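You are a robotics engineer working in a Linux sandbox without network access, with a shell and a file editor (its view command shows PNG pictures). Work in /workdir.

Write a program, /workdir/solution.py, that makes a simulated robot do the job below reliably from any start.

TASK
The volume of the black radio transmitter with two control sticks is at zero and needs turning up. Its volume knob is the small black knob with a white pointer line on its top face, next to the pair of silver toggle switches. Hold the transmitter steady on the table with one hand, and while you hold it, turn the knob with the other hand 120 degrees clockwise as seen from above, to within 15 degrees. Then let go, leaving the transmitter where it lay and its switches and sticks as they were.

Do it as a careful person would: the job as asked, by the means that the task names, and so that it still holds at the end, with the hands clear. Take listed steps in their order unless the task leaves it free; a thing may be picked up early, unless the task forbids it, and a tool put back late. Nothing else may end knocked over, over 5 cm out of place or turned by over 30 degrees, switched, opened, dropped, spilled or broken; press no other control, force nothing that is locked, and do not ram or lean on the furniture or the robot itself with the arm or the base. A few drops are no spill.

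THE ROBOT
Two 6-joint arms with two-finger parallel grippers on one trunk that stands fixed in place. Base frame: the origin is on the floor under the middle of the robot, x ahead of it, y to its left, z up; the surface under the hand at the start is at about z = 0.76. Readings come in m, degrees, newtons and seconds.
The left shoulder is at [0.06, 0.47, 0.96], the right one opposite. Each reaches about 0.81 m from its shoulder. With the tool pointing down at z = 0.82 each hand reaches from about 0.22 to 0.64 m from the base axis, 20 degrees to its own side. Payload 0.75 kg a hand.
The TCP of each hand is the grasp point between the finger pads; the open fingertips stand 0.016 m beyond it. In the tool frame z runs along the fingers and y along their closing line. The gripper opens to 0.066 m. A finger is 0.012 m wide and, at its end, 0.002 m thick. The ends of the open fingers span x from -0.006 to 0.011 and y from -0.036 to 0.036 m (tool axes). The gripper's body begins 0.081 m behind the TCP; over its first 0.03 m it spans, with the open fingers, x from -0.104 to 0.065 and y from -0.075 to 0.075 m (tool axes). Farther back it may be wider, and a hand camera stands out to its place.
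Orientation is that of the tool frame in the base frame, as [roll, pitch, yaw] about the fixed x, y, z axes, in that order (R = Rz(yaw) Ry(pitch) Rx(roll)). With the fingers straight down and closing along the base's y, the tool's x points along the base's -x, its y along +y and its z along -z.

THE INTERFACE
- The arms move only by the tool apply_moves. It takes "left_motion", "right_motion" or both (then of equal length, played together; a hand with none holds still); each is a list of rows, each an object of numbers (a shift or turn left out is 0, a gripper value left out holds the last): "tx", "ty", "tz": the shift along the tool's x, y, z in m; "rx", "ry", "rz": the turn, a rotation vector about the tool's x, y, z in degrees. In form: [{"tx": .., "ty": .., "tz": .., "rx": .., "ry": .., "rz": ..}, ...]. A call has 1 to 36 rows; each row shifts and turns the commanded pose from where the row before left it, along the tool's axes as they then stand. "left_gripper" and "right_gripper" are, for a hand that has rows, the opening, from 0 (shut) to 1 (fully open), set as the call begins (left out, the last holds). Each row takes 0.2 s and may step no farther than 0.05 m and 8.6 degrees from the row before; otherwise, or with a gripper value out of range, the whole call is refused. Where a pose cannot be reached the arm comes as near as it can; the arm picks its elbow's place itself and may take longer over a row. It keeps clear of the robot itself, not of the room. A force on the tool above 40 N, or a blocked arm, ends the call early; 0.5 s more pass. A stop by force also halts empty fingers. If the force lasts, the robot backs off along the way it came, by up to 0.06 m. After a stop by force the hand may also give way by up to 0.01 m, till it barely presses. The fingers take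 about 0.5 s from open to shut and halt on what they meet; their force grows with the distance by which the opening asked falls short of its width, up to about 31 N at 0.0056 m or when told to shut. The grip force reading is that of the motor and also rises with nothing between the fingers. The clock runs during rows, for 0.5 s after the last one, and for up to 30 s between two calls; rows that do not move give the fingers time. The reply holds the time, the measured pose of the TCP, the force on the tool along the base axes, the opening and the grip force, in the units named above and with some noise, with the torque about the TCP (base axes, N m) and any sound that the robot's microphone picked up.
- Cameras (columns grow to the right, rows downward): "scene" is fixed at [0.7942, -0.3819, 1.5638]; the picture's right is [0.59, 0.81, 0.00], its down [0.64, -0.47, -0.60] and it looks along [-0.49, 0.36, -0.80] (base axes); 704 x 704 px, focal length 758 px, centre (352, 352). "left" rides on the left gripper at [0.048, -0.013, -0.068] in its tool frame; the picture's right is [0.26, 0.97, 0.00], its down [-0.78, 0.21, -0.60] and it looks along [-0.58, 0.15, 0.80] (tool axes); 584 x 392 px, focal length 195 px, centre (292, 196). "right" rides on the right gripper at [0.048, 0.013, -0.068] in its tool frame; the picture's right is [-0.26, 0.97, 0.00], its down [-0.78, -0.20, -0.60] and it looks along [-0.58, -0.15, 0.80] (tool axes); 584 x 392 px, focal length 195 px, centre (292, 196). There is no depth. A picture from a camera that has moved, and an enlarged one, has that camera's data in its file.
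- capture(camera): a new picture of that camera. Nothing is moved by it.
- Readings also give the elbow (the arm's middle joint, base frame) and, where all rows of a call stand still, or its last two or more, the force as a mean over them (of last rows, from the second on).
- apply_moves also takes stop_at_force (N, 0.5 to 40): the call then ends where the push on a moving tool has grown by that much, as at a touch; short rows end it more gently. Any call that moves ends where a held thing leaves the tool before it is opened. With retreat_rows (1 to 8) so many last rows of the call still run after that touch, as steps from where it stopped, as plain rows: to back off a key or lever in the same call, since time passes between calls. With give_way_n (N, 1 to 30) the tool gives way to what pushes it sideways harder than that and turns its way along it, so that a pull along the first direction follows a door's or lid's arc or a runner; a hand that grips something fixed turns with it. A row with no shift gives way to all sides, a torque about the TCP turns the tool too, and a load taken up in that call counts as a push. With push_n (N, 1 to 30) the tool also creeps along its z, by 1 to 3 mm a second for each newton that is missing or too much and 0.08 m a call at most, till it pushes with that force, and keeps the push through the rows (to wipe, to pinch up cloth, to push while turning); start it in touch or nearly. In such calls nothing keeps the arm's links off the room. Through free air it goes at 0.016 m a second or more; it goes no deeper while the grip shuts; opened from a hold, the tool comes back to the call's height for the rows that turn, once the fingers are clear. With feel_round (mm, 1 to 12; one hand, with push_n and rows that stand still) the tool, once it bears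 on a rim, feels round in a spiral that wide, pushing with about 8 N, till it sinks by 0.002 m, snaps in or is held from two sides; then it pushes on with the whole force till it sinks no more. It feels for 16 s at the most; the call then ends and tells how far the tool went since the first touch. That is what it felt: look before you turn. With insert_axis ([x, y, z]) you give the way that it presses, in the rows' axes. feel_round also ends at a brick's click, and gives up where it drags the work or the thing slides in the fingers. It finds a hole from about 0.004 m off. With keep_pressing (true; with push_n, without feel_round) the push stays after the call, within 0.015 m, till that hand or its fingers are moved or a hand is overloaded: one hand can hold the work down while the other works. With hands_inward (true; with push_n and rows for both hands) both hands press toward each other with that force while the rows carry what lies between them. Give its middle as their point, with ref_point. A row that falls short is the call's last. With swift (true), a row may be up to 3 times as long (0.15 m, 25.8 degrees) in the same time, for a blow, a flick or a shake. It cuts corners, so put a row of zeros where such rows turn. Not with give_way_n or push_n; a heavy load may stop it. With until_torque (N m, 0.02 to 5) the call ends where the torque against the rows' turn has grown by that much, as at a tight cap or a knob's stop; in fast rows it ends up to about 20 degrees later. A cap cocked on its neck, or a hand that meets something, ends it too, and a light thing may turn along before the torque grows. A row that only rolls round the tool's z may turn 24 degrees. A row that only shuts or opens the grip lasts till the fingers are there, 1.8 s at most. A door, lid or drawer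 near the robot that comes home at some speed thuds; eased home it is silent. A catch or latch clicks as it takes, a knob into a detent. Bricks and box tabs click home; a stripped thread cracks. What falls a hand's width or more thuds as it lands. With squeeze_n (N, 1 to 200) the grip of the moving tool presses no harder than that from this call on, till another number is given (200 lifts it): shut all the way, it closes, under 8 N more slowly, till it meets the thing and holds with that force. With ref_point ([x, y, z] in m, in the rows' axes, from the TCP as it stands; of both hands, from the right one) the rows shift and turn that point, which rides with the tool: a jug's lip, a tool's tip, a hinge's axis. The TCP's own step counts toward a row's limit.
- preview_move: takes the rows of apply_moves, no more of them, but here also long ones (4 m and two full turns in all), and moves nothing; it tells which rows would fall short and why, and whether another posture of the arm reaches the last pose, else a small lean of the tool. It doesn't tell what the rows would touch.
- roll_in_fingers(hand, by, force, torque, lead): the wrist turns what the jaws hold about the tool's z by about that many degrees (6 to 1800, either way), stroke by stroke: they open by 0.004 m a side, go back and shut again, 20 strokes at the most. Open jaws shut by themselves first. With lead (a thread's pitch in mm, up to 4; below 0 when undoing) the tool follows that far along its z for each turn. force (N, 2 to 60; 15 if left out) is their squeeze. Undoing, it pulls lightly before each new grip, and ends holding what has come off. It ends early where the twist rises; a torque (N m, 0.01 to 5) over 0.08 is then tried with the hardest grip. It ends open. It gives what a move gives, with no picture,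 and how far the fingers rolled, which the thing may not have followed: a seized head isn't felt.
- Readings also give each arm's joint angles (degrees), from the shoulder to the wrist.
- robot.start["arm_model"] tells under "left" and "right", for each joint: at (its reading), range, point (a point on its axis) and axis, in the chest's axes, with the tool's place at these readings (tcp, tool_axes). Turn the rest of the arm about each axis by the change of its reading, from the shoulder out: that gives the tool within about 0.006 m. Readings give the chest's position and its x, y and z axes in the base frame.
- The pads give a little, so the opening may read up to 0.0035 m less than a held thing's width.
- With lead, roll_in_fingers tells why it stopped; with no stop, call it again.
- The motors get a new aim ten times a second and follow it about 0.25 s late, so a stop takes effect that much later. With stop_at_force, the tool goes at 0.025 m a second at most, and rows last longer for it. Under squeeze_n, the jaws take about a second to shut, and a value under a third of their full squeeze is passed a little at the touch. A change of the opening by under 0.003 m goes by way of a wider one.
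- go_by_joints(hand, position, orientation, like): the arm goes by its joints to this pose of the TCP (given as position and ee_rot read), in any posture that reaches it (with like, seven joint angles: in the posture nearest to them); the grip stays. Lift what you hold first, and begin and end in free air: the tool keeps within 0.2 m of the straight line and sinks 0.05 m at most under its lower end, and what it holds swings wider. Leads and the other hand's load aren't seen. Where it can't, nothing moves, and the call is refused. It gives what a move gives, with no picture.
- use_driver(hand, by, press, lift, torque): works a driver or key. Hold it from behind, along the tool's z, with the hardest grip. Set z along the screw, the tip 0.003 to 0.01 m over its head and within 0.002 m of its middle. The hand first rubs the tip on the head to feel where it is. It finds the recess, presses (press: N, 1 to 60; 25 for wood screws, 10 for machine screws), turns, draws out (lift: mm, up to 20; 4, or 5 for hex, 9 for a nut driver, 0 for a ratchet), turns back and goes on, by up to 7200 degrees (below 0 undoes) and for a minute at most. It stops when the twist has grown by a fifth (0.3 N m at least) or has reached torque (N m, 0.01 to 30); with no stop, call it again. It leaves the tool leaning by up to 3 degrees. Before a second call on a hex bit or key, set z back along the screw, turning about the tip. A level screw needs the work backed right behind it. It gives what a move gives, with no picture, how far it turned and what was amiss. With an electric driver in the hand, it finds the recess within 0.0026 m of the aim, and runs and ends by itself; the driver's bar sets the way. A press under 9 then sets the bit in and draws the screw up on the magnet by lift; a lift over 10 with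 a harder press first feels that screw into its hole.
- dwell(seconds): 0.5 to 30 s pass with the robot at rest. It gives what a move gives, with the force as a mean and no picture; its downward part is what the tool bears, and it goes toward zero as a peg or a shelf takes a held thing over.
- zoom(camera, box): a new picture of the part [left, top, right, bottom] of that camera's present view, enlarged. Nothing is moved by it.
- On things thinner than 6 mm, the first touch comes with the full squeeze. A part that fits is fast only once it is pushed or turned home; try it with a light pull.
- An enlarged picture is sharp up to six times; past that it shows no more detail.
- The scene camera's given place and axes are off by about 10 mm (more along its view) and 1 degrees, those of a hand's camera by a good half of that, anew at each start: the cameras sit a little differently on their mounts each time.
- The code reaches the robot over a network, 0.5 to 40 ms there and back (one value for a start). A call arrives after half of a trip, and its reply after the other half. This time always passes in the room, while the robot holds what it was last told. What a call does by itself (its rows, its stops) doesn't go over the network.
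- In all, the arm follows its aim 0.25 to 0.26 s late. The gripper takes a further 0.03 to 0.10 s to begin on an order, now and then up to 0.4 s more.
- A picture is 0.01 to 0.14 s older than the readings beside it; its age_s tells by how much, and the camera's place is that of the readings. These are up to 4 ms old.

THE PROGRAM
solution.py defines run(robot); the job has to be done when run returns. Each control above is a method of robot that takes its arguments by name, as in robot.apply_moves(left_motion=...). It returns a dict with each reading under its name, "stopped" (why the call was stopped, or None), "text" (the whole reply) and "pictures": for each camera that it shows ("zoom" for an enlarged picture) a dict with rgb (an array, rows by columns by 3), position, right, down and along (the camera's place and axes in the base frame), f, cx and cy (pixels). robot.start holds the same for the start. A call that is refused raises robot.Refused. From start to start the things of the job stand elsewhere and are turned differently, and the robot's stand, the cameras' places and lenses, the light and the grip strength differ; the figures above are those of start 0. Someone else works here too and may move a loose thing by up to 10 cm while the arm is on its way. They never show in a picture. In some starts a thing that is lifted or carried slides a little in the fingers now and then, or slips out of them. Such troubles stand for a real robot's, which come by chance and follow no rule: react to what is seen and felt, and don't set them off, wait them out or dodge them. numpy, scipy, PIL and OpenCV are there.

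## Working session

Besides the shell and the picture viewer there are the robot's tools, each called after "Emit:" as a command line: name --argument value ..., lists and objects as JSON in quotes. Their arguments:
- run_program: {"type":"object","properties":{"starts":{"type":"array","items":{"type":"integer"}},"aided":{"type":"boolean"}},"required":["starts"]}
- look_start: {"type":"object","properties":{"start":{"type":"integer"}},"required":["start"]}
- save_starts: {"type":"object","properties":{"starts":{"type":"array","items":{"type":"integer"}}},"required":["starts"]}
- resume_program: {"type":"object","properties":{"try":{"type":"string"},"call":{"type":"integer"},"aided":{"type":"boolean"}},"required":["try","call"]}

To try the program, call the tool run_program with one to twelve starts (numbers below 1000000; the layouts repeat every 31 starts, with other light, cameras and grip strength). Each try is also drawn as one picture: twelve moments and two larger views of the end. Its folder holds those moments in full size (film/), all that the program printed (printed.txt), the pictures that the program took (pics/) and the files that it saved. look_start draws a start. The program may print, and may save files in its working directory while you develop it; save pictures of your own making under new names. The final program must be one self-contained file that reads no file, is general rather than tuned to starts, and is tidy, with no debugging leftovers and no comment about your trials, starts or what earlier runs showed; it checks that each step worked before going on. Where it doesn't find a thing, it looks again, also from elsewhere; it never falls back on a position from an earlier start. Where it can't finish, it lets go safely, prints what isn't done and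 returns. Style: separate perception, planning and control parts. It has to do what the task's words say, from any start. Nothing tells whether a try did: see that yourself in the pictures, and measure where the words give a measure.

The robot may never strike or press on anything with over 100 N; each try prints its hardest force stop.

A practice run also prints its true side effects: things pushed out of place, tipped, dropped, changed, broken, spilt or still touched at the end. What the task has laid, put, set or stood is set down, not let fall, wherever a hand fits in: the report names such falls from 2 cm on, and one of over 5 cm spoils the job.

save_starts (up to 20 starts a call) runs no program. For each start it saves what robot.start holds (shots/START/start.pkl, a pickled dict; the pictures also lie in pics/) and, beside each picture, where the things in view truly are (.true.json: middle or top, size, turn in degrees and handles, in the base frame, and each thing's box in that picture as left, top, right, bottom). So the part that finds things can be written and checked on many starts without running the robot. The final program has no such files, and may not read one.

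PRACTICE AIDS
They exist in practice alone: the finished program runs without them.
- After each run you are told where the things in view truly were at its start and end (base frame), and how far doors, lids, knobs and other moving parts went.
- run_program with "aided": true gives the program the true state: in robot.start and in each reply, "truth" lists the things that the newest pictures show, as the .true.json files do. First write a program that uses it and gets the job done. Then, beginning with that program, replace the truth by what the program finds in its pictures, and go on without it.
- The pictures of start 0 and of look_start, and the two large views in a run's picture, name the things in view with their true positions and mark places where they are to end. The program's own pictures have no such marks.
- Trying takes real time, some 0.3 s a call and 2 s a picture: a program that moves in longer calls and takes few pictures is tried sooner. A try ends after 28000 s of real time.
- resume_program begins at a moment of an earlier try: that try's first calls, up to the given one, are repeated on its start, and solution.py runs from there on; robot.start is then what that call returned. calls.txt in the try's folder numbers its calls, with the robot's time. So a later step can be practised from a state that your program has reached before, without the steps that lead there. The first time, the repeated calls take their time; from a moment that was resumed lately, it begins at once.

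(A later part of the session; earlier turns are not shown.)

```bash
cd /workdir && ls && cat build.sh && wc -l src/* && cat src/a_head.py src/b_model.py
```

```text
__pycache__
ba.pkl
ba.py
build.sh
cache0.pkl
cache1.pkl
carve.py
clear.py
dbg.sh
dev.py
exp.py
exp2.py
exp3.py
fingerfit.py
kin.py
lib0.py
m1.png
margins.py
mont.py
p1.txt
p2.txt
parts.py
pics
poses.npy
runs
scenefits.pkl
shots
solution.py
src
src_bak_ctx7
src_bak_ctx8
start0
survey.py
t_c2.py
t_cache.py
t_dbg.py
t_droop.py
t_hold.py
t_mask.py
t_mc.py
t_near.py
t_plan.py
t_ptr.py
t_s.py
t_sag.py
t_sag2.py
t_sag3.py
t_sag4.py
t_scene.py
t_search.py
t_tri.py
t_why.py
#!/bin/bash
cd /workdir; cat src/a_head.py src/b_model.py src/c_percept.py src/d_find.py src/f_plan.py src/g_control.py src/z_debug.py > solution.py; python -m py_compile solution.py
   76 src/a_head.py
  157 src/b_model.py
  110 src/c_percept.py
  120 src/d_find.py
  311 src/f_plan.py
  450 src/g_control.py
   17 src/z_debug.py
 1241 total
"""Turn the volume knob of a radio transmitter 120 degrees clockwise.

One hand grips a handle of the transmitter and bears it down on the table.  The
other is steered onto the knob by its own camera and turns it in short strokes
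that keep the fingers away from the toggle switches; the knob's white line is
read after every stroke.

Lengths are in millimetres and angles in degrees; a pose is a 4 x 4 matrix.
"""
from collections import namedtuple
from contextlib import suppress
from functools import lru_cache
from itertools import product

import cv2
import numpy as np
from scipy import ndimage
from scipy.spatial.distance import cdist
from scipy.spatial.transform import Rotation


class Trouble(Exception):
    """A step did not work out."""


# --------------------------------------------------------------------------
# Geometry
# --------------------------------------------------------------------------

X, Y, Z = np.eye(3)
inv = np.linalg.inv


def unit(vectors):
    return vectors / np.maximum(np.linalg.norm(vectors, axis=-1, keepdims=True), 1e-12)


def wrap(angle):
    return (angle + 180.0) % 360.0 - 180.0


def frame(rotation=np.eye(3), origin=(0, 0, 0)):
    pose = np.eye(4)
    pose[:3, :3], pose[:3, 3] = rotation, origin
    return pose


def shift(offset):
    return frame(origin=offset)


def turn(rotvec, about=(0, 0, 0)):
    rotation = cv2.Rodrigues(np.radians(np.asarray(rotvec, float)))[0]
    return frame(rotation, about - rotation @ about)


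def rotvec_of(pose):
    return Rotation.from_matrix(pose[:3, :3]).as_rotvec(degrees=True)


def apply(pose, points):
    return np.asarray(points, float) @ pose[:3, :3].T + pose[:3, 3]


def heading(vector):
    return np.degrees(np.arctan2(vector[1], vector[0]))


def angle_between(a, b):
    return np.degrees(np.arccos(np.clip(unit(a) @ unit(b), -1, 1)))


def grid(*axes):
    return np.array(list(product(*axes)), float)


# --------------------------------------------------------------------------
# Shapes of the transmitter and of the hands
#
# The transmitter's frame lies in the middle of its face, with x to the user's
# right, y from the handles to the switches, and z up.  Solids are arrays of
# balls (x, y, z, radius).
# --------------------------------------------------------------------------

TABLE_HEIGHT = 760.0
FACE_HEIGHT = 51.5                      # above the table
KNOB_TOP = np.array([-44.0, 76.6, 8.6])
KNOB_RADIUS = 4.75
NUTS = [(-58.4, 81.05), (-64.9, 64.9), (58.4, 67.0)]
GIMBALS = [(-58.2, 25.3), (60.2, 25.35)]
BUTTONS = [(-22.27 + 13.8 * i, -23.42) for i in range(4)]
SCREEN = (-25.16, 21.9, -11.44, 59.66)
BEZEL = (-27.7, 24.44, -13.98, 62.2)
PLATE = [(-91.5, 46.86), (-72.3, 52.5), (-64.9, 89.9), (-74.0, 86.0), (-85.5, 67.0)]
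FACE = [(-81, 20), (-70, 6), (-27, 8), (-27, -31), (24, -31), (24, 8), (70, 6), (83, 20),
        (82, 40), (72, 78), (42, 80), (36, 68), (-30, 70), (-37, 82), (-68, 82), (-84, 50)]
HANDLE = np.array([(66, -8, -22, 21), (77, -30, -27, 19), (82.5, -40, -29.5, 17), (85.5, -50, -32, 15.5),
                   (87.7, -60, -35, 14.5), (90, -70, -38, 12.5), (91.5, -78, -40, 10)], float)
HANDLES = [HANDLE, HANDLE * (-1, 1, 1, 1)]
# Spots without controls that lie over the transmitter's feet; pressed farther out, it would tip.
BARE_SPOTS = np.array([(20, 61, 4.5), (77, -30, -8), (-77, -30, -8), (85.5, -50, -16.5), (-85.5, -50, -16.5)])

FULL_GAP = 66.0
TIP_Z = 16.0                            # the fingertips, in the tool frame
TIP_FRONT, TIP_REAR, TIP_THICKNESS = 8.3, -1.4, 1.6
FRONT_SLOPE, REAR_SLOPE, OUTER_SLOPE, INNER_SLOPE = 0.203, 0.345, 0.435, 0.092
FINGER_ROOT = np.array([(21, 2, -36), (22, 30, -38), (22, 42, -52), (20, 42, -75), (-30, 0, -85), (-25, 2, -50)])

# Points on edges; seen along its tangent in a picture, an edge is bright on the left.
Edges = namedtuple("Edges", "points tangents")


def joined(parts):
    return Edges(*(np.vstack(column) for column in zip(*parts)))


def path_edges(corners, spacing, margin=0.8):
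    parts = []
    for a, b in zip(corners[:-1], corners[1:]):
        length, tangent = np.linalg.norm(b - a), unit(b - a)
        inset = min(margin, length / 2)
        steps = np.linspace(inset, length - inset, max(1, round(length / spacing)))
        parts.append((a + np.outer(steps, tangent), np.tile(tangent, (len(steps), 1))))
    return joined(parts)


def loop_edges(corners, z, spacing, bright_inside=True):
    corners = np.c_[corners, np.full(len(corners), z)][::1 if bright_inside else -1]
    return path_edges(np.vstack([corners, corners[:1]]), spacing)


def rectangle(left, right, bottom, top):
    return np.array([(left, bottom), (right, bottom), (right, top), (left, top)], float)


def ring(centre, radius, count, phase=0.0):
    angles = np.radians(phase + np.arange(count) * 360.0 / count)
    return np.asarray(centre) + radius * np.c_[np.cos(angles), np.sin(angles)]


def face_edges():
    """The lines on the transmitter's face that do not move with any control."""
    parts = [loop_edges(rectangle(*SCREEN), 4.97, 3),
             loop_edges(rectangle(*BEZEL), 4.36, 3, bright_inside=False),
             path_edges(np.c_[PLATE[:3], np.full(3, 0.44)], 1.5)]
    parts += [loop_edges(rectangle(-5.5, 5.5, -4.4, 4.4) + at, 6.14, 3) for at in BUTTONS]
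    parts += [loop_edges(ring(at, 4.14, 6, 30), 2.59, 1.5) for at in NUTS]
    for at in GIMBALS:
        parts.append(loop_edges(ring(at, 21.56, 48), 0.06, 3))
        parts.append(loop_edges(ring(at, 23.92, 48), 0.0, 3, bright_inside=False))
    return joined(parts)


def handle_edges(eye):
    """The outline of both handles against the table, as far as the face does not hide it from a point."""
    parts = []
    for handle in HANDLES:
        centres, radii = handle[1:, :3], handle[1:, 3:]
        sight = unit(centres - eye)
        left = unit(np.cross(np.gradient(centres, axis=0), sight))
        onward = np.cross(sight[-1], left[-1])
        cap = centres[-1] + ring((0, 0), radii[-1], 12)[1:6] @ np.array([left[-1], onward])
        parts.append(path_edges(np.vstack([centres + radii * left, cap, (centres - radii * left)[::-1]]), 1.5))
    points, tangents = joined(parts)
    crossings = points + (eye - points) * points[:, 2:] / (points[:, 2:] - eye[2])
    shown = [cv2.pointPolygonTest(np.float32(FACE), (x, y), False) < 0 for x, y, _ in crossings]
    return Edges(points[shown], tangents[shown])


def finger_corners(side, gap, back):
    """A finger's cross-section `back` behind its tip: front outer, front inner, rear inner, rear outer."""
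    front, rear = TIP_FRONT + FRONT_SLOPE * back, TIP_REAR - REAR_SLOPE * back
    inner = side * (gap / 2 + INNER_SLOPE * back)
    outer = side * (gap / 2 + TIP_THICKNESS + OUTER_SLOPE * back)
    return np.c_[[front, front, rear, rear], [outer, inner, inner, outer], np.full(4, TIP_Z - back)]


def finger_hull(side, gap):
    return np.vstack([finger_corners(side, gap, 0), (FINGER_ROOT + Y * gap / 2) * (1, side, 1)])


def finger_edges(gap):
    """The outline of both fingertips as the hand's camera sees it."""
    parts = []
    for side in (-1, 1):
        tip, root = finger_corners(side, gap, 0), finger_corners(side, gap, 25)
        parts.append(path_edges(np.array([root[0], *tip[:3], root[2]])[::-side], 1.2))
    return joined(parts)


def balls(points, radius):
    points = np.reshape(points, (-1, 3))
    return np.c_[points, np.broadcast_to(radius, len(points))]


def placed_balls(pose, solid):
    return balls(apply(pose, solid[:, :3]), solid[:, 3])


def clearance(first, second):
    return (cdist(first[:, :3], second[:, :3]) - first[:, 3:] - second[:, 3]).min()


def fingertip_balls(gap):
    """The skin of the fingers' last 24 mm."""
    sections = [finger_corners(side, gap, back) for side in (-1, 1) for back in range(0, 25, 2)]
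    return balls([np.linspace(corners, np.roll(corners, 1, axis=0), 6, endpoint=False) for corners in sections], 0.0)


@lru_cache(maxsize=None)
def hand_balls(gap):
    return np.vstack([
        balls([finger_corners(side, gap, back) for side in (-1, 1) for back in (0, 12, 25, 40, 55)], 1.0),
        balls(grid([-18, 3, 24], [-gap / 2 - 15, gap / 2 + 15], [-50, -68]), 12),   # the fingers' roots
        balls(grid([-8, 10], np.linspace(-56, 56, 6), [-97]), 23),                  # their rail
        balls(grid([56], [-15, 15], [-80]), 15),                                    # the camera
        balls([(-85, 0, -117), (-45, 0, -120)], (32, 22)),                          # the bracket on the back
        balls(grid([0], [0], [-135, -165, -200]), 36)])                             # the wrist


FACE_EDGES = face_edges()
SHELL_BALLS = np.vstack([
    balls(grid(np.linspace(-76, 78, 12), np.linspace(10, 76, 6), [-13, -35]), 15),
    balls(grid(np.linspace(-19, 16, 4), [-25, -10], [-9, -30]), 15), *HANDLES])
SWITCH_BALLS = np.vstack([np.linspace((x, y, 1, 1.4), (x, y + 6, 16, 2.3), 9) for x, y in NUTS])
BY_THE_KNOB_BALLS = np.vstack([
    SWITCH_BALLS, balls([(*at, 2) for at in ring(NUTS[0], 4.1, 12)], 0.5),
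    balls([(*at, 3) for at in ring((-24.5, 69), 6.5, 24)] + [(-31, y, 3) for y in range(55, 69, 2)], 1.5)])
CONTROL_BALLS = np.vstack([
    SWITCH_BALLS, balls([(60.2, 25.4, 10), (60.2, 25.4, 21), (-58.2, 19, 10), (-58.2, 14, 20)], 7),
    balls([(x, y, 2) for x, y in BUTTONS] + [KNOB_TOP - 4 * Z], 7)])
```

```bash
cd /workdir && cat src/c_percept.py
```

```text
# --------------------------------------------------------------------------
# Perception
# --------------------------------------------------------------------------

class View:
    """A picture with its pinhole camera; `pose` is the camera's stated place."""

    def __init__(self, picture):
        self.rgb = np.asarray(picture["rgb"])
        self.shade = np.log(self.rgb.astype(np.float32).mean(axis=2) + 12)
        self.size = np.array(self.shade.shape[::-1])
        self.focal = picture["f"]
        self.centre = np.array([picture["cx"], picture["cy"]]) - 0.5
        axes = np.column_stack([picture[name] for name in ("right", "down", "along")])
        self.pose = frame(Rotation.from_matrix(axes).as_matrix(), 1000 * np.asarray(picture["position"]))
        self.usable = np.ones(self.shade.shape, np.uint8)

    def pixels(self, pose, points):
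        """Where points fall whose frame has this pose before the camera."""
        seen = apply(pose, points)
        return self.focal * seen[..., :2] / np.maximum(seen[..., 2:], 1.0) + self.centre

    def sample(self, image, pixels, border=cv2.BORDER_REPLICATE):
        pixels = np.clip(pixels, -1e4, 1e4).astype(np.float32)
        flat = pixels.reshape(len(pixels), -1, 2)
        values = cv2.remap(image, flat, None, cv2.INTER_LINEAR, borderMode=border)
        return values.reshape(pixels.shape[:-1] + image.shape[2:])

    def shows(self, pixels):
        return self.sample(self.usable, pixels, cv2.BORDER_CONSTANT) > 0

    def hide_hull(self, pose, points):
        cv2.fillConvexPoly(self.usable, cv2.convexHull(np.int32(self.pixels(pose, points))), 0)

    def hide_balls(self, pose, solid):
        seen = placed_balls(pose, solid)
        for centre, (depth, radius) in zip(self.pixels(pose, solid[:, :3]), seen[:, 2:]):
            if depth > 2 * radius:
                cv2.circle(self.usable, tuple(np.int32(centre)), int(self.focal * (radius + 6) / depth), 0, -1)

    def edge_frames(self, pose, edges):
        """Each edge point's pixel, its direction, its bright side and the pixels in a millimetre."""
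        pixels = self.pixels(pose, edges.points)
        along = unit(self.pixels(pose, edges.points + 0.1 * edges.tangents) - pixels)
        scale = self.focal / np.maximum(apply(pose, edges.points)[:, 2], 1.0)
        return pixels, along, along[:, ::-1] * (1, -1), scale


Fit = namedtuple("Fit", "pose matched visible spread")


def search_shift(view, poses, edges, shifts, blur):
    """These poses, each moved by the shift that suits it, in the order of how well their edges match."""
    sigma = max(0.7, blur * np.median(view.edge_frames(poses[0], edges)[3]))
    slope = np.dstack(np.gradient(cv2.GaussianBlur(view.shade, (0, 0), sigma))[::-1]) * sigma
    slope = np.float32(slope * view.usable[..., None] / (np.linalg.norm(slope, axis=2, keepdims=True) + 0.04))
    best = []
    for pose in poses:
        bright = view.edge_frames(pose, edges)[2]
        pixels = view.pixels(pose, shifts[:, None] + edges.points)
        scores = (view.sample(slope, pixels, cv2.BORDER_CONSTANT) * bright).sum(axis=(1, 2))
        best.append((scores.max(), pose @ shift(shifts[scores.argmax()])))
    return [pose for _, pose in sorted(best, key=lambda entry: -entry[0])]


def measure_edges(view, pose, edges, reach, contrast):
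    """How far each edge truly lies to its bright side, and whether it was found and is in view."""
    pixels, along, bright, scale = view.edge_frames(pose, edges)
    step, sigma = 0.1, max(0.25, 0.7 / np.median(scale))
    offsets = np.arange(-reach - 3 * sigma, reach + 3 * sigma, step)
    across = offsets[:, None, None] * bright[:, None, None] + np.c_[[-0.3, 0, 0.3]] * along[:, None, None]
    probes = pixels[:, None, None] + scale[:, None, None, None] * across
    visible = view.shows(probes[:, [0, -1], 1]).all(axis=1)
    profile = view.sample(view.shade, probes).mean(axis=2)
    rise = ndimage.gaussian_filter1d(profile, sigma / step, axis=1, order=1) * 2.5 * sigma / step
    left, middle, right = rise[:, :-2], rise[:, 1:-1], rise[:, 2:]
    offsets = offsets[1:-1]
    peaks = (middle >= left) & (middle > right) & (middle > contrast) & (abs(offsets) < reach)
    merit = peaks * np.sqrt(abs(middle)) * np.exp(-0.5 * (offsets / reach) ** 2)
    pick = np.arange(len(merit)), merit.argmax(axis=1)
    bend = np.minimum(left[pick] - 2 * middle[pick] + right[pick], -1e-9)
    distance = offsets[pick[1]] + step * np.clip(0.5 * (left[pick] - right[pick]) / bend, -1, 1)
    return distance, visible & peaks[pick], visible


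def fit_edges(view, pose, edges, pivot, slack, reaches, contrast=0.06):
    """Refine a pose by its edges.  `slack` is how many degrees and mm it may well be off at `pivot`, by axis."""
    weight = np.diag(np.asarray(slack, float) ** -2)
    moved = np.zeros(6)

    def placed(x):
        return pose @ shift(x[3:]) @ turn(x[:3], pivot)

    for reach in reaches:
        distance, found, visible = measure_edges(view, placed(moved), edges, reach, contrast)
        pixels, _, bright, scale = view.edge_frames(placed(moved), edges)
        slopes = np.column_stack([
            ((view.pixels(placed(moved + 0.01 * e), edges.points) - pixels) * bright).sum(axis=1) / scale / 0.01
            for e in np.eye(6)])
        noise, change = max(reach / 4, 0.3 / np.median(scale)), np.zeros(6)
        for _ in range(8):
            misfit = distance - slopes @ change
            trust = found / (noise ** 2 + misfit ** 2) / 2
            information = slopes.T @ (trust[:, None] * slopes) + weight
            change = np.linalg.solve(information, slopes.T @ (trust * distance) - weight @ moved)
        moved += change
    matched = found & (abs(misfit) < 2 * noise)
    return Fit(placed(moved), matched, visible, np.sqrt(np.trace(inv(information)[3:, 3:])))
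```

```bash
cd /workdir && cat src/d_find.py
```

```text
def face_sketch(cell, half):
    """The face's shades and its outline, drawn on a square of 2 * half millimetres."""
    def fill(image, corners, value):
        cv2.fillPoly(image, [np.int32(np.round(np.asarray(corners) + half))], value)

    shades = np.zeros((2 * half + 1, 2 * half + 1), np.float32)
    outline = shades.copy()
    fill(outline, FACE, 1)
    fill(shades, rectangle(*BEZEL), -0.15)
    fill(shades, rectangle(*SCREEN), 0.3)
    fill(shades, PLATE, 1.1)
    for at in GIMBALS:
        fill(shades, ring(at, 24, 24), -0.3)
        fill(shades, ring(at, 21, 24), 0.45)
    for at in NUTS:
        fill(shades, ring(at, 3.5, 6), 0.8)
    for at in BUTTONS:
        fill(shades, rectangle(-5.5, 5.5, -4.4, 4.4) + at, 0.8)
    return cv2.GaussianBlur(shades, (0, 0), 0.6 * cell), outline


def shell_sketch(sight, cell, half):
    """The dark shell on a light table, as seen along `sight`, and the part of the drawing that counts."""
    shell = np.zeros((2 * half + 1, 2 * half + 1), np.float32)
    for *centre, radius in SHELL_BALLS:
        at = (centre - sight * centre[2] / sight[2])[:2] + half
        cv2.ellipse(shell, (tuple(at), (2 * radius / -sight[2], 2 * radius), heading(sight)), 1, -1)
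    return -cv2.GaussianBlur(shell, (0, 0), cell), cv2.dilate(shell, np.ones((41, 41)))


def likeness(shade, shown, sketch, mask):
    """The correlation of a sketch with a partly shown picture, at every shift."""
    n, a, aa, b, bb, ab = (cv2.matchTemplate(image, kernel * mask, cv2.TM_CCORR) for image, kernel in (
        (shown, 1), (shade * shown, 1), (shade ** 2 * shown, 1),
        (shown, sketch), (shown, sketch ** 2), (shade * shown, sketch)))
    n = np.maximum(n, 1)
    variances = np.maximum(aa - a * a / n, 0.01 * n) * np.maximum(bb - b * b / n, 0.01 * n)
    return (ab - a * b / n) / np.sqrt(variances) * np.sqrt(n / mask.sum())


def face_candidates(view, camera, area, height, count):
    """Poses within `area` (x and y limits) of a level plane that look most like the transmitter."""
    cell, half = 3, 135
    columns, rows = (np.arange(low - half, high + half, cell / 2) for low, high in area)
    plane = np.dstack([*np.meshgrid(columns, rows), np.full((len(rows), len(columns)), height)])
    pixels = view.pixels(inv(camera), plane)
    shown = view.shows(pixels)[::2, ::2].astype(np.float32)
    shade = cv2.GaussianBlur(view.sample(view.shade, pixels) - view.shade.mean(), (0, 0), 1.0)[::2, ::2]
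    sight = unit(np.r_[np.mean(area, axis=1), height] - camera[:3, 3])
    scores, yaws, face = [], np.arange(0, 360, 6), face_sketch(cell, half)
    for yaw in yaws:
        spin = cv2.getRotationMatrix2D((half, half), -float(yaw), 1)
        shell = shell_sketch(sight @ turn(Z * yaw)[:3, :3], cell, half)
        scores.append(sum(
            likeness(shade, shown, *(cv2.warpAffine(image, spin, image.shape)[::cell, ::cell] for image in sketch))
            for sketch in (face, shell)))
    scores = np.array(scores)
    best, best_yaw = scores.max(axis=0), yaws[scores.argmax(axis=0)]
    peaks = np.argwhere(best == ndimage.maximum_filter(best, 9))
    peaks = sorted(peaks, key=lambda at: -best[tuple(at)])[:count]
    return [shift((area[0][0] + cell * i, area[1][0] + cell * j, height)) @ turn(Z * best_yaw[j, i])
            for j, i in peaks if best[j, i] > 0.4]


def best_fit(view, starts, edges, pivot, slack, reaches):
    """The pose that the best of these starts leads to, if most of the edges in view bear it out."""
    fit = max((fit_edges(view, pose, edges, pivot, slack, reaches) for pose in starts), key=lambda fit: fit.matched.sum())
    DBG("fit", fit.matched.sum(), fit.visible.sum(), round(fit.spread, 2), view=view, pose=fit.pose, edges=edges, fit=fit)
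    return fit.pose if fit.matched.sum() >= max(45, 0.6 * fit.visible.sum()) else None


def fit_face(view, pose, leeway, tilts=((0, 0),)):
    """The transmitter's pose before the camera, from one that is off by up to `leeway` mm; or None."""
    in_view = FACE_EDGES.points[view.shows(view.pixels(pose, FACE_EDGES.points))]
    if len(in_view) < 60:
        return None
    pivot, steps = in_view.mean(axis=0), np.arange(-leeway, leeway + 1, 1.5)
    sight, sparse = inv(pose)[:3, 3] - pivot, Edges(*(part[::3] for part in FACE_EDGES))
    guesses = [pose @ shift(sight * nearer) @ turn((*tilt, yaw), pivot)
               for tilt, yaw, nearer in product(tilts, (-6, -3, 0, 3, 6), np.linspace(-0.12, 0.12, 7))]
    starts = search_shift(view, guesses, sparse, grid(steps, steps, [0]), 1.3)[:4]
    return best_fit(view, starts, FACE_EDGES, pivot, (4, 4, 4, 10, 10, 10), (4, 3, 2, 1.2, 0.8, 0.6))


def fit_tilted_face(view, pose, leeway):
    """The same where the camera's tilt is not well known."""
    return fit_face(view, pose, leeway, tilts=[(0, 0), *ring((0, 0), 4, 4)])


def fit_outline(view, pose, leeway):
    """The same from close to a handle, where little of the face shows: only a slide on the table is sought."""
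    edges, steps = joined([FACE_EDGES, handle_edges(inv(pose)[:3, 3])]), np.arange(-leeway, leeway + 1, 1.5)
    in_view = edges.points[view.shows(view.pixels(pose, edges.points))]
    if len(in_view) < 45:
        return None
    starts = search_shift(view, [pose], edges, grid(steps, steps, [0]), 1.3)
    return best_fit(view, starts, edges, in_view.mean(axis=0), (0.2, 0.2, 1, 4, 4, 0.4), (5, 4, 3))


def fit_fingers(view, pose, gap):
    """The tool's pose before its own camera, from the outline of the fingers; or None."""
    edges, steps = finger_edges(gap), np.arange(-18, 19, 1.5)
    pose = search_shift(view, [pose], edges, grid(steps, steps, steps), 1.0)[0]
    fit = fit_edges(view, pose, edges, Z * TIP_Z, (0.5, 0.5, 0.5, 5, 5, 5), (3, 2, 1, 0.6), contrast=0.3)
    DBG("fingers", fit.matched.sum(), fit.visible.sum(), round(fit.spread, 2), view=view, pose=fit.pose, edges=edges, fit=fit)
    return fit.pose if fit.matched.reshape(2, -1).mean(axis=1).min() > 0.8 else None


def read_pointer(view, pose):
    """The heading of the knob's white line on the transmitter's face, or None.  The glinting rim is left out."""
    outward = np.c_[ring((0, 0), 1, 360), np.zeros(360)][:, None, None]
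    along, across = np.arange(0.5, 3.8, 0.2), np.arange(-2.4, 2.5, 0.1)
    probes = KNOB_TOP + outward * along[:, None] + np.cross(Z, outward) * across[:, None, None]
    ridges = -16 * ndimage.gaussian_filter1d(view.sample(view.shade, view.pixels(pose, probes)), 4, axis=1, order=2)
    ridges = ridges[:, abs(across) < 0.85]
    best = np.unravel_index(ridges.mean(axis=2).argmax(), ridges.shape[:2])
    DBG("ridge", best, ridges[best].mean(), ridges[best].min())
    return float(best[0]) if ridges[best].min() > 0.12 else None
```

```bash
cd /workdir && cat src/f_plan.py
```

```text
# --------------------------------------------------------------------------
# Planning
# --------------------------------------------------------------------------

REAL_JOINTS = [0, 1, 3, 4, 5, 6]        # of the seven that the robot reports
SHOULDER, ELBOW, WRIST_BEND, ROLL = 1, 2, 4, 5
LEAST_BEND, EASY_BEND = 34.0, 58.0      # of the elbow: the straighter it is, the more the hand jitters
PLINTH_FRONT, PLINTH_TOP = 220.0, 875.0     # the plate that carries the arms
POINTING_DOWN = frame(np.diag([1.0, -1.0, -1.0]))

KNOB_GAP = 15.5                         # the fingers' opening on their way round the knob
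STROKE_SPAN = 32.0
HOVER = 22.0                            # how far above its grip the turning hand lines up
STANDOFF = 70.0                         # the same for the holding hand


class Arm:
    """The kinematics of one arm, as its motors read."""

    def __init__(self, start, name):
        model = start["arm_model"][name]
        chest = frame(np.transpose(start["chest axes"]), 1000 * np.array(start["chest position"]))
        self.name = name
        self.home = np.array(model["at"])[REAL_JOINTS]
        self.low, self.high = np.array(model["range"])[REAL_JOINTS].T
        self.points = apply(chest, 1000 * np.array(model["point"])[REAL_JOINTS])
        self.axes = unit(np.array(model["axis"])[REAL_JOINTS] @ chest[:3, :3].T)
        rotation = Rotation.from_matrix(np.transpose(model["tool_axes"])).as_matrix()
        self.tool = chest @ frame(rotation, 1000 * np.array(model["tcp"]))
        self.shoulder = self.points[SHOULDER]
        self.wrist_in_tool = apply(inv(self.tool), self.points[4])
        self.bends = np.arange(120.0, 15.0, -5.0)
        bent = [np.where(np.arange(6) == ELBOW, bend, self.home) for bend in self.bends]
        self.spans = np.array([np.linalg.norm(self.chain(joints)[1][4] - self.shoulder) for joints in bent])

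    def chain(self, joints):
        """The tool's pose, and each joint's point and axis."""
        motion, points, axes = np.eye(4), [], []
        for point, axis, angle in zip(self.points, self.axes, joints - self.home):
            points.append(apply(motion, point))
            axes.append(motion[:3, :3] @ axis)
            motion = motion @ turn(axis * angle, point)
        return motion @ self.tool, np.array(points), np.array(axes)

    def pose(self, joints):
        return self.chain(joints)[0]

    def bend(self, pose):
        """Roughly how far the elbow is bent with the tool in this pose."""
        return np.interp(np.linalg.norm(apply(pose, self.wrist_in_tool) - self.shoulder), self.spans, self.bends)

    def strain(self, pose):
        """What it costs to work in this pose."""
        bend = self.bend(pose)
        return max(EASY_BEND - bend, 0) ** 2 / 20 if bend >= LEAST_BEND else np.inf

    def solve(self, pose, seed=None):
        """The joints for a pose, nearest to `seed`, or None.  The roll is not held to its range."""
        joints = np.array(self.home if seed is None else seed, float)
        for _ in range(40):
            tool, points, axes = self.chain(joints)
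            error = np.r_[np.degrees(pose[:3, 3] - tool[:3, 3]), 200 * rotvec_of(pose @ inv(tool))]
            if abs(error).max() < 0.5:
                inside = (joints >= self.low) & (joints <= self.high)
                return joints if inside[:ROLL].all() else None
            slopes = np.vstack([np.cross(axes, tool[:3, 3] - points).T, 200 * axes.T])
            step = np.linalg.solve(slopes.T @ slopes + np.eye(6), slopes.T @ error)
            joints += step / max(1.0, abs(step).max() / 25)
            joints[ELBOW] = max(joints[ELBOW], 14.0)
        return None

    def posture(self, pose):
        """The joints for a pose, with room to spare at every joint's ends, or None."""
        joints = self.solve(pose) if self.bend(pose) >= LEAST_BEND - 3 else None
        if joints is None:
            return None
        joints[ROLL] = wrap(joints[ROLL])
        roomy = (joints > self.low + 6) & (joints < self.high - 6)
        return joints if roomy.all() and joints[WRIST_BEND] > 22 else None

    def within_reach(self, pose, bend=45.0):
        """The pose, moved level toward the shoulder if the elbow would be straighter than `bend`."""
        offset = apply(pose, self.wrist_in_tool) - self.shoulder
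        excess = np.hypot(*offset[:2]) - np.sqrt(self.spans[self.bends <= bend][0] ** 2 - offset[2] ** 2)
        return shift(-max(excess, 0) * unit(offset * (1, 1, 0))) @ pose

    def lowered(self, joints, depth):
        """The tool's pose when the shoulder alone lowers it: aimed there, a hand presses without shoving."""
        tool, points, axes = self.chain(joints)
        rise = np.radians(np.cross(axes[SHOULDER], tool[:3, 3] - points[SHOULDER]))[2]
        return turn(axes[SHOULDER] * -depth / rise, points[SHOULDER]) @ tool

    def sweep(self, start, end):
        """Postures, one a row, that turn all joints evenly."""
        poses = [self.pose(joints) for joints in np.linspace(start, end, 11)]
        steps = [inv(a) @ b for a, b in zip(poses, poses[1:])]
        rows = 10 * max(max(np.linalg.norm(step[:3, 3]) / 25, np.linalg.norm(rotvec_of(step)) / 6) for step in steps)
        return np.linspace(start, end, int(rows) + 2)[1:]

    def line(self, start, pose):
        """Postures, one a row, that take the tool slowly and straight to a pose."""
        origin, path = self.pose(start), [start]
        step = inv(origin) @ pose
        rows = 1 + int(max(np.linalg.norm(step[:3, 3]) / 8, np.linalg.norm(rotvec_of(step)) / 5))
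        for part in np.linspace(0, 1, rows + 1)[1:]:
            path.append(self.solve(origin @ shift(part * step[:3, 3]) @ turn(part * rotvec_of(step)), path[-1]))
            if path[-1] is None:
                raise Trouble(f"the {self.name} hand cannot reach far enough")
        return np.array(path[1:])


class Site:
    """An arm and the transmitter, whose place is kept in the terms of that arm's readings."""

    def __init__(self, arm):
        self.arm, self.name = arm, arm.name
        self.face = np.eye(4)
        self.droop = np.eye(3)          # the turn from the tool as it reads to the tool as it is

    def shoulder(self):
        return apply(inv(self.face), self.arm.shoulder)

    def true_pose(self, reading):
        return frame(self.droop @ reading[:3, :3], reading[:3, 3])

    def reading_at(self, grip):
        """What the motors read when the tool has this pose in the transmitter's frame."""
        tool = self.face @ grip
        return frame(self.droop.T @ tool[:3, :3], tool[:3, 3])

    def body(self, joints, gap):
        tool, points, _ = self.arm.chain(joints)
        links = [np.linspace(points[a], points[b], 7) for a, b in ((1, 2), (2, 4))]
        return np.vstack([placed_balls(self.true_pose(tool), hand_balls(gap)), balls(links, 36)])

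    def swept(self, route, gap):
        """The arm's body all along a route of postures, in the transmitter's frame."""
        between = [joints for a, b in zip(route, route[1:]) for joints in np.linspace(a, b, 5)[1:]]
        return placed_balls(inv(self.face), np.vstack([self.body(joints, gap) for joints in (route[0], *between)]))


def leaning(toward, degrees):
    """The turn that tips an upright hand's wrist toward a direction."""
    return turn(unit(np.cross(Z, toward)) * degrees)


def lean_of(grip):
    return angle_between(grip[:3, 2], -Z)


def misses_plinth(solid):
    return ((solid[:, 0] - solid[:, 3] > PLINTH_FRONT) | (solid[:, 2] - solid[:, 3] > PLINTH_TOP)).all()


def lookout(arm, target, swing=0.0):
    """A high pose on the arm's own side from which its camera sees the target."""
    side = np.sign(arm.shoulder[1])
    place = np.clip(target[0] - 50, 300, 520), target[1] + 240 * side, target[2] + 220
    return arm.within_reach(shift(place) @ leaning(side * Y, 25) @ turn(Z * (180 + swing)) @ POINTING_DOWN)


def way_down(arm, pose, height):
    """The postures on the way to a pose: `height` above it, and in it; or None."""
    low = arm.posture(pose)
    high = None if low is None else arm.solve(arm.within_reach(shift(Z * height) @ pose), low)
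    return None if high is None or abs(high[ROLL]) > arm.high[ROLL] - 2 else [high, low]


def distrust(grip, failures):
    """The cost of a grip for being like those that have failed."""
    probe = (50, 0, -150)
    return 20 * sum(np.linalg.norm(apply(grip, probe) - apply(failed, probe)) < 50 for failed in failures)


def knob_grip(lean, tool_heading):
    """The tool's pose on the knob, in the transmitter's frame."""
    tip_height = 2.8 + 2 * np.hypot(*lean[:2, 2])
    return (shift((*KNOB_TOP[:2], tip_height)) @ lean @ turn(Z * tool_heading)
            @ POINTING_DOWN @ shift((-1.5, 0, -TIP_Z)))


# The turning hand rolls within STROKE_SPAN about its `grip`.
Stroke = namedtuple("Stroke", "grip route cost")


def stroke_route(site, grip):
    """The postures on the way to the knob and at both ends of a stroke, or None."""
    route = way_down(site.arm, site.reading_at(grip @ shift(-Z * HOVER)), 80)
    ends = [site.arm.posture(site.reading_at(grip @ turn(Z * end * STROKE_SPAN / 2))) for end in (-1, 1)]
    fits = route and all(joints is not None and abs(joints[ROLL] - route[0][ROLL]) < 90 for joints in ends)
    return route + ends if fits else None


def knob_leans(site):
    """Leans of the hand that bring the knob within the arm's reach, each with its cost, the cheapest first."""
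    toward = site.shoulder() - KNOB_TOP
    leans = [(np.eye(4), 0.0)] + [(leaning(apply(turn(Z * swerve), toward), degrees), degrees ** 2 / 25)
                                  for degrees in range(4, 41, 4) for swerve in (0, -25, 25, -50, 50)]
    costed = [(lean, cost + site.arm.strain(site.reading_at(knob_grip(lean, heading(toward))))) for lean, cost in leans]
    return sorted(costed, key=lambda entry: entry[1])


def stroke_options(site, headings):
    """Ever better strokes about one of these headings that keep off the switches."""
    fingers, limit = fingertip_balls(KNOB_GAP), np.inf
    for lean, lean_cost in knob_leans(site):
        if lean_cost >= limit:
            break
        grips = [knob_grip(lean, tool_heading) for tool_heading in headings]
        rooms = np.array([clearance(placed_balls(grip, fingers), BY_THE_KNOB_BALLS) for grip in grips])
        askew = np.degrees([grip[2, 1] for grip in grips])
        costs = np.where(rooms > 2, lean_cost + askew ** 2 / 8 + 8 * np.maximum(4.5 - rooms, 0), np.inf)
        span = round(STROKE_SPAN / (headings[1] - headings[0])) + 1
        costs = ndimage.maximum_filter1d(costs, span, mode="constant", cval=np.inf)
        for at in np.argsort(costs):
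            route = stroke_route(site, grips[at]) if costs[at] < limit else None
            if route:
                limit = costs[at]
                yield Stroke(grips[at], route, limit)


def best_strokes(site, failures):
    """The best stroke for the camera on either side of the knob; from the switches' side it sees less."""
    for middle, surcharge in ((-17, 0), (163, 6)):
        for grip, route, cost in list(stroke_options(site, middle + np.arange(-56, 41, 4)))[-1:]:
            yield Stroke(grip, route, cost + surcharge + distrust(grip, failures))


# The holding hand comes in `gap` wide and ends with `width` between its fingers.
Hold = namedtuple("Hold", "grip gap width cost")


def pinches():
    """Grips across either handle."""
    for handle, at, pitch, bank, flip in product(HANDLES, (2, 3, 4), range(-60, 61, 10), range(-30, 31, 10), (0, 180)):
        along, width = handle[at - 1, :3] - handle[at + 1, :3], 2 * handle[at, 3]
        grip = (shift(handle[at, :3]) @ turn(Z * heading(along)) @ turn(X * bank) @ turn(Y * pitch)
                @ turn(Z * flip) @ POINTING_DOWN @ shift((-3, 0, 6 - TIP_Z)))
        yield Hold(grip, width + 18, width, lean_of(grip) / 5 + abs(bank) / 5)


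def presses(shoulder):
    """Shut fingertips set on a bare spot of the shell."""
    corners = np.vstack([finger_corners(side, 0, 0) for side in (-1, 1)])
    for spot, lean, swerve, roll in product(BARE_SPOTS, range(15, 76, 5), (0, -15, 15, -30, 30), range(0, 360, 30)):
        toward = apply(turn(Z * swerve), shoulder - spot)
        grip = shift(spot) @ leaning(toward, lean) @ turn(Z * roll) @ POINTING_DOWN @ shift((-3.5, 0, -TIP_Z))
        tips = apply(grip, corners)
        camera_below = max(0.0, -grip[2, 0])
        if camera_below < 0.45:
            yield Hold(shift(spot - tips[tips[:, 2].argmin()]) @ grip, 0.0, 0.0, 30 + lean / 3 + 15 * camera_below)


def room_round(hand, hold):
    """How far the holding hand keeps off the table, the shell and the controls."""
    off_table = (hand[:, 2] - hand[:, 3]).min() + FACE_HEIGHT
    behind_tips = hand_balls(hold.gap)[:, 2] < TIP_Z - 30
    off_shell = clearance(hand if hold.width else hand[behind_tips], SHELL_BALLS)
    return min(off_table + 2, off_shell + 3, clearance(hand, CONTROL_BALLS) - 3)


def short_of(hold, distance):
    """The holding hand's pose on its way in: a grip comes along the fingers, a press more from above."""
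    back = -hold.grip[:3, 2]
    return shift(distance * (back if hold.width else unit(back + Z))) @ hold.grip


def hold_route(site, hold):
    """The postures on the way into a hold, or None."""
    last = site.arm.posture(site.reading_at(hold.grip))
    route = None if last is None else way_down(site.arm, site.reading_at(short_of(hold, STANDOFF)), 80)
    return route + [last] if route and abs(route[1] - last).max() < 40 else None


Plan = namedtuple("Plan", "turner holder stroke hold hold_route cost")


def plans_with(stroke, turner, holder, postures, failures, limit):
    """Ever better plans that use this stroke and cost less than `limit`."""
    waiting = turner.swept([postures[turner.name]], FULL_GAP)
    turning = turner.swept([postures[turner.name], *stroke.route], KNOB_GAP)
    for hold in sorted([*pinches(), *presses(holder.shoulder())], key=lambda hold: hold.cost):
        cost = stroke.cost + hold.cost + holder.arm.strain(holder.reading_at(hold.grip)) / 3
        cost += distrust(hold.grip, failures)
        if cost >= limit:
            continue
        hand = placed_balls(hold.grip, hand_balls(hold.gap))
        room, apart = room_round(hand, hold), clearance(turning, hand)
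        cost += 2 * max(0, 11 - room) + max(0, 50 - apart) / 2
        if room < 5 or apart < 15 or cost >= limit or not misses_plinth(placed_balls(holder.face, hand)):
            continue
        route = hold_route(holder, hold)
        if (route and clearance(turning, holder.swept(route[-1:], hold.gap)) > 15
                and clearance(waiting, holder.swept([postures[holder.name], *route], hold.gap)) > 25):
            limit = cost
            yield Plan(turner.name, holder.name, stroke, hold, route, cost)


def plan_job(sites, postures, failures):
    """Which hand turns and which holds, and how, starting from these postures and shunning these failed grips."""
    choices = [(stroke, *pair) for pair in (sites, sites[::-1]) for stroke in best_strokes(pair[0], failures)]
    plans = []
    for stroke, turner, holder in sorted(choices, key=lambda choice: choice[0].cost):
        limit = plans[-1].cost if plans else np.inf
        if stroke.cost < limit:
            plans += plans_with(stroke, turner, holder, postures, failures, limit)
    if not plans:
        raise Trouble("the hands cannot reach both the knob and a place to hold the transmitter")
    return plans[-1]
```

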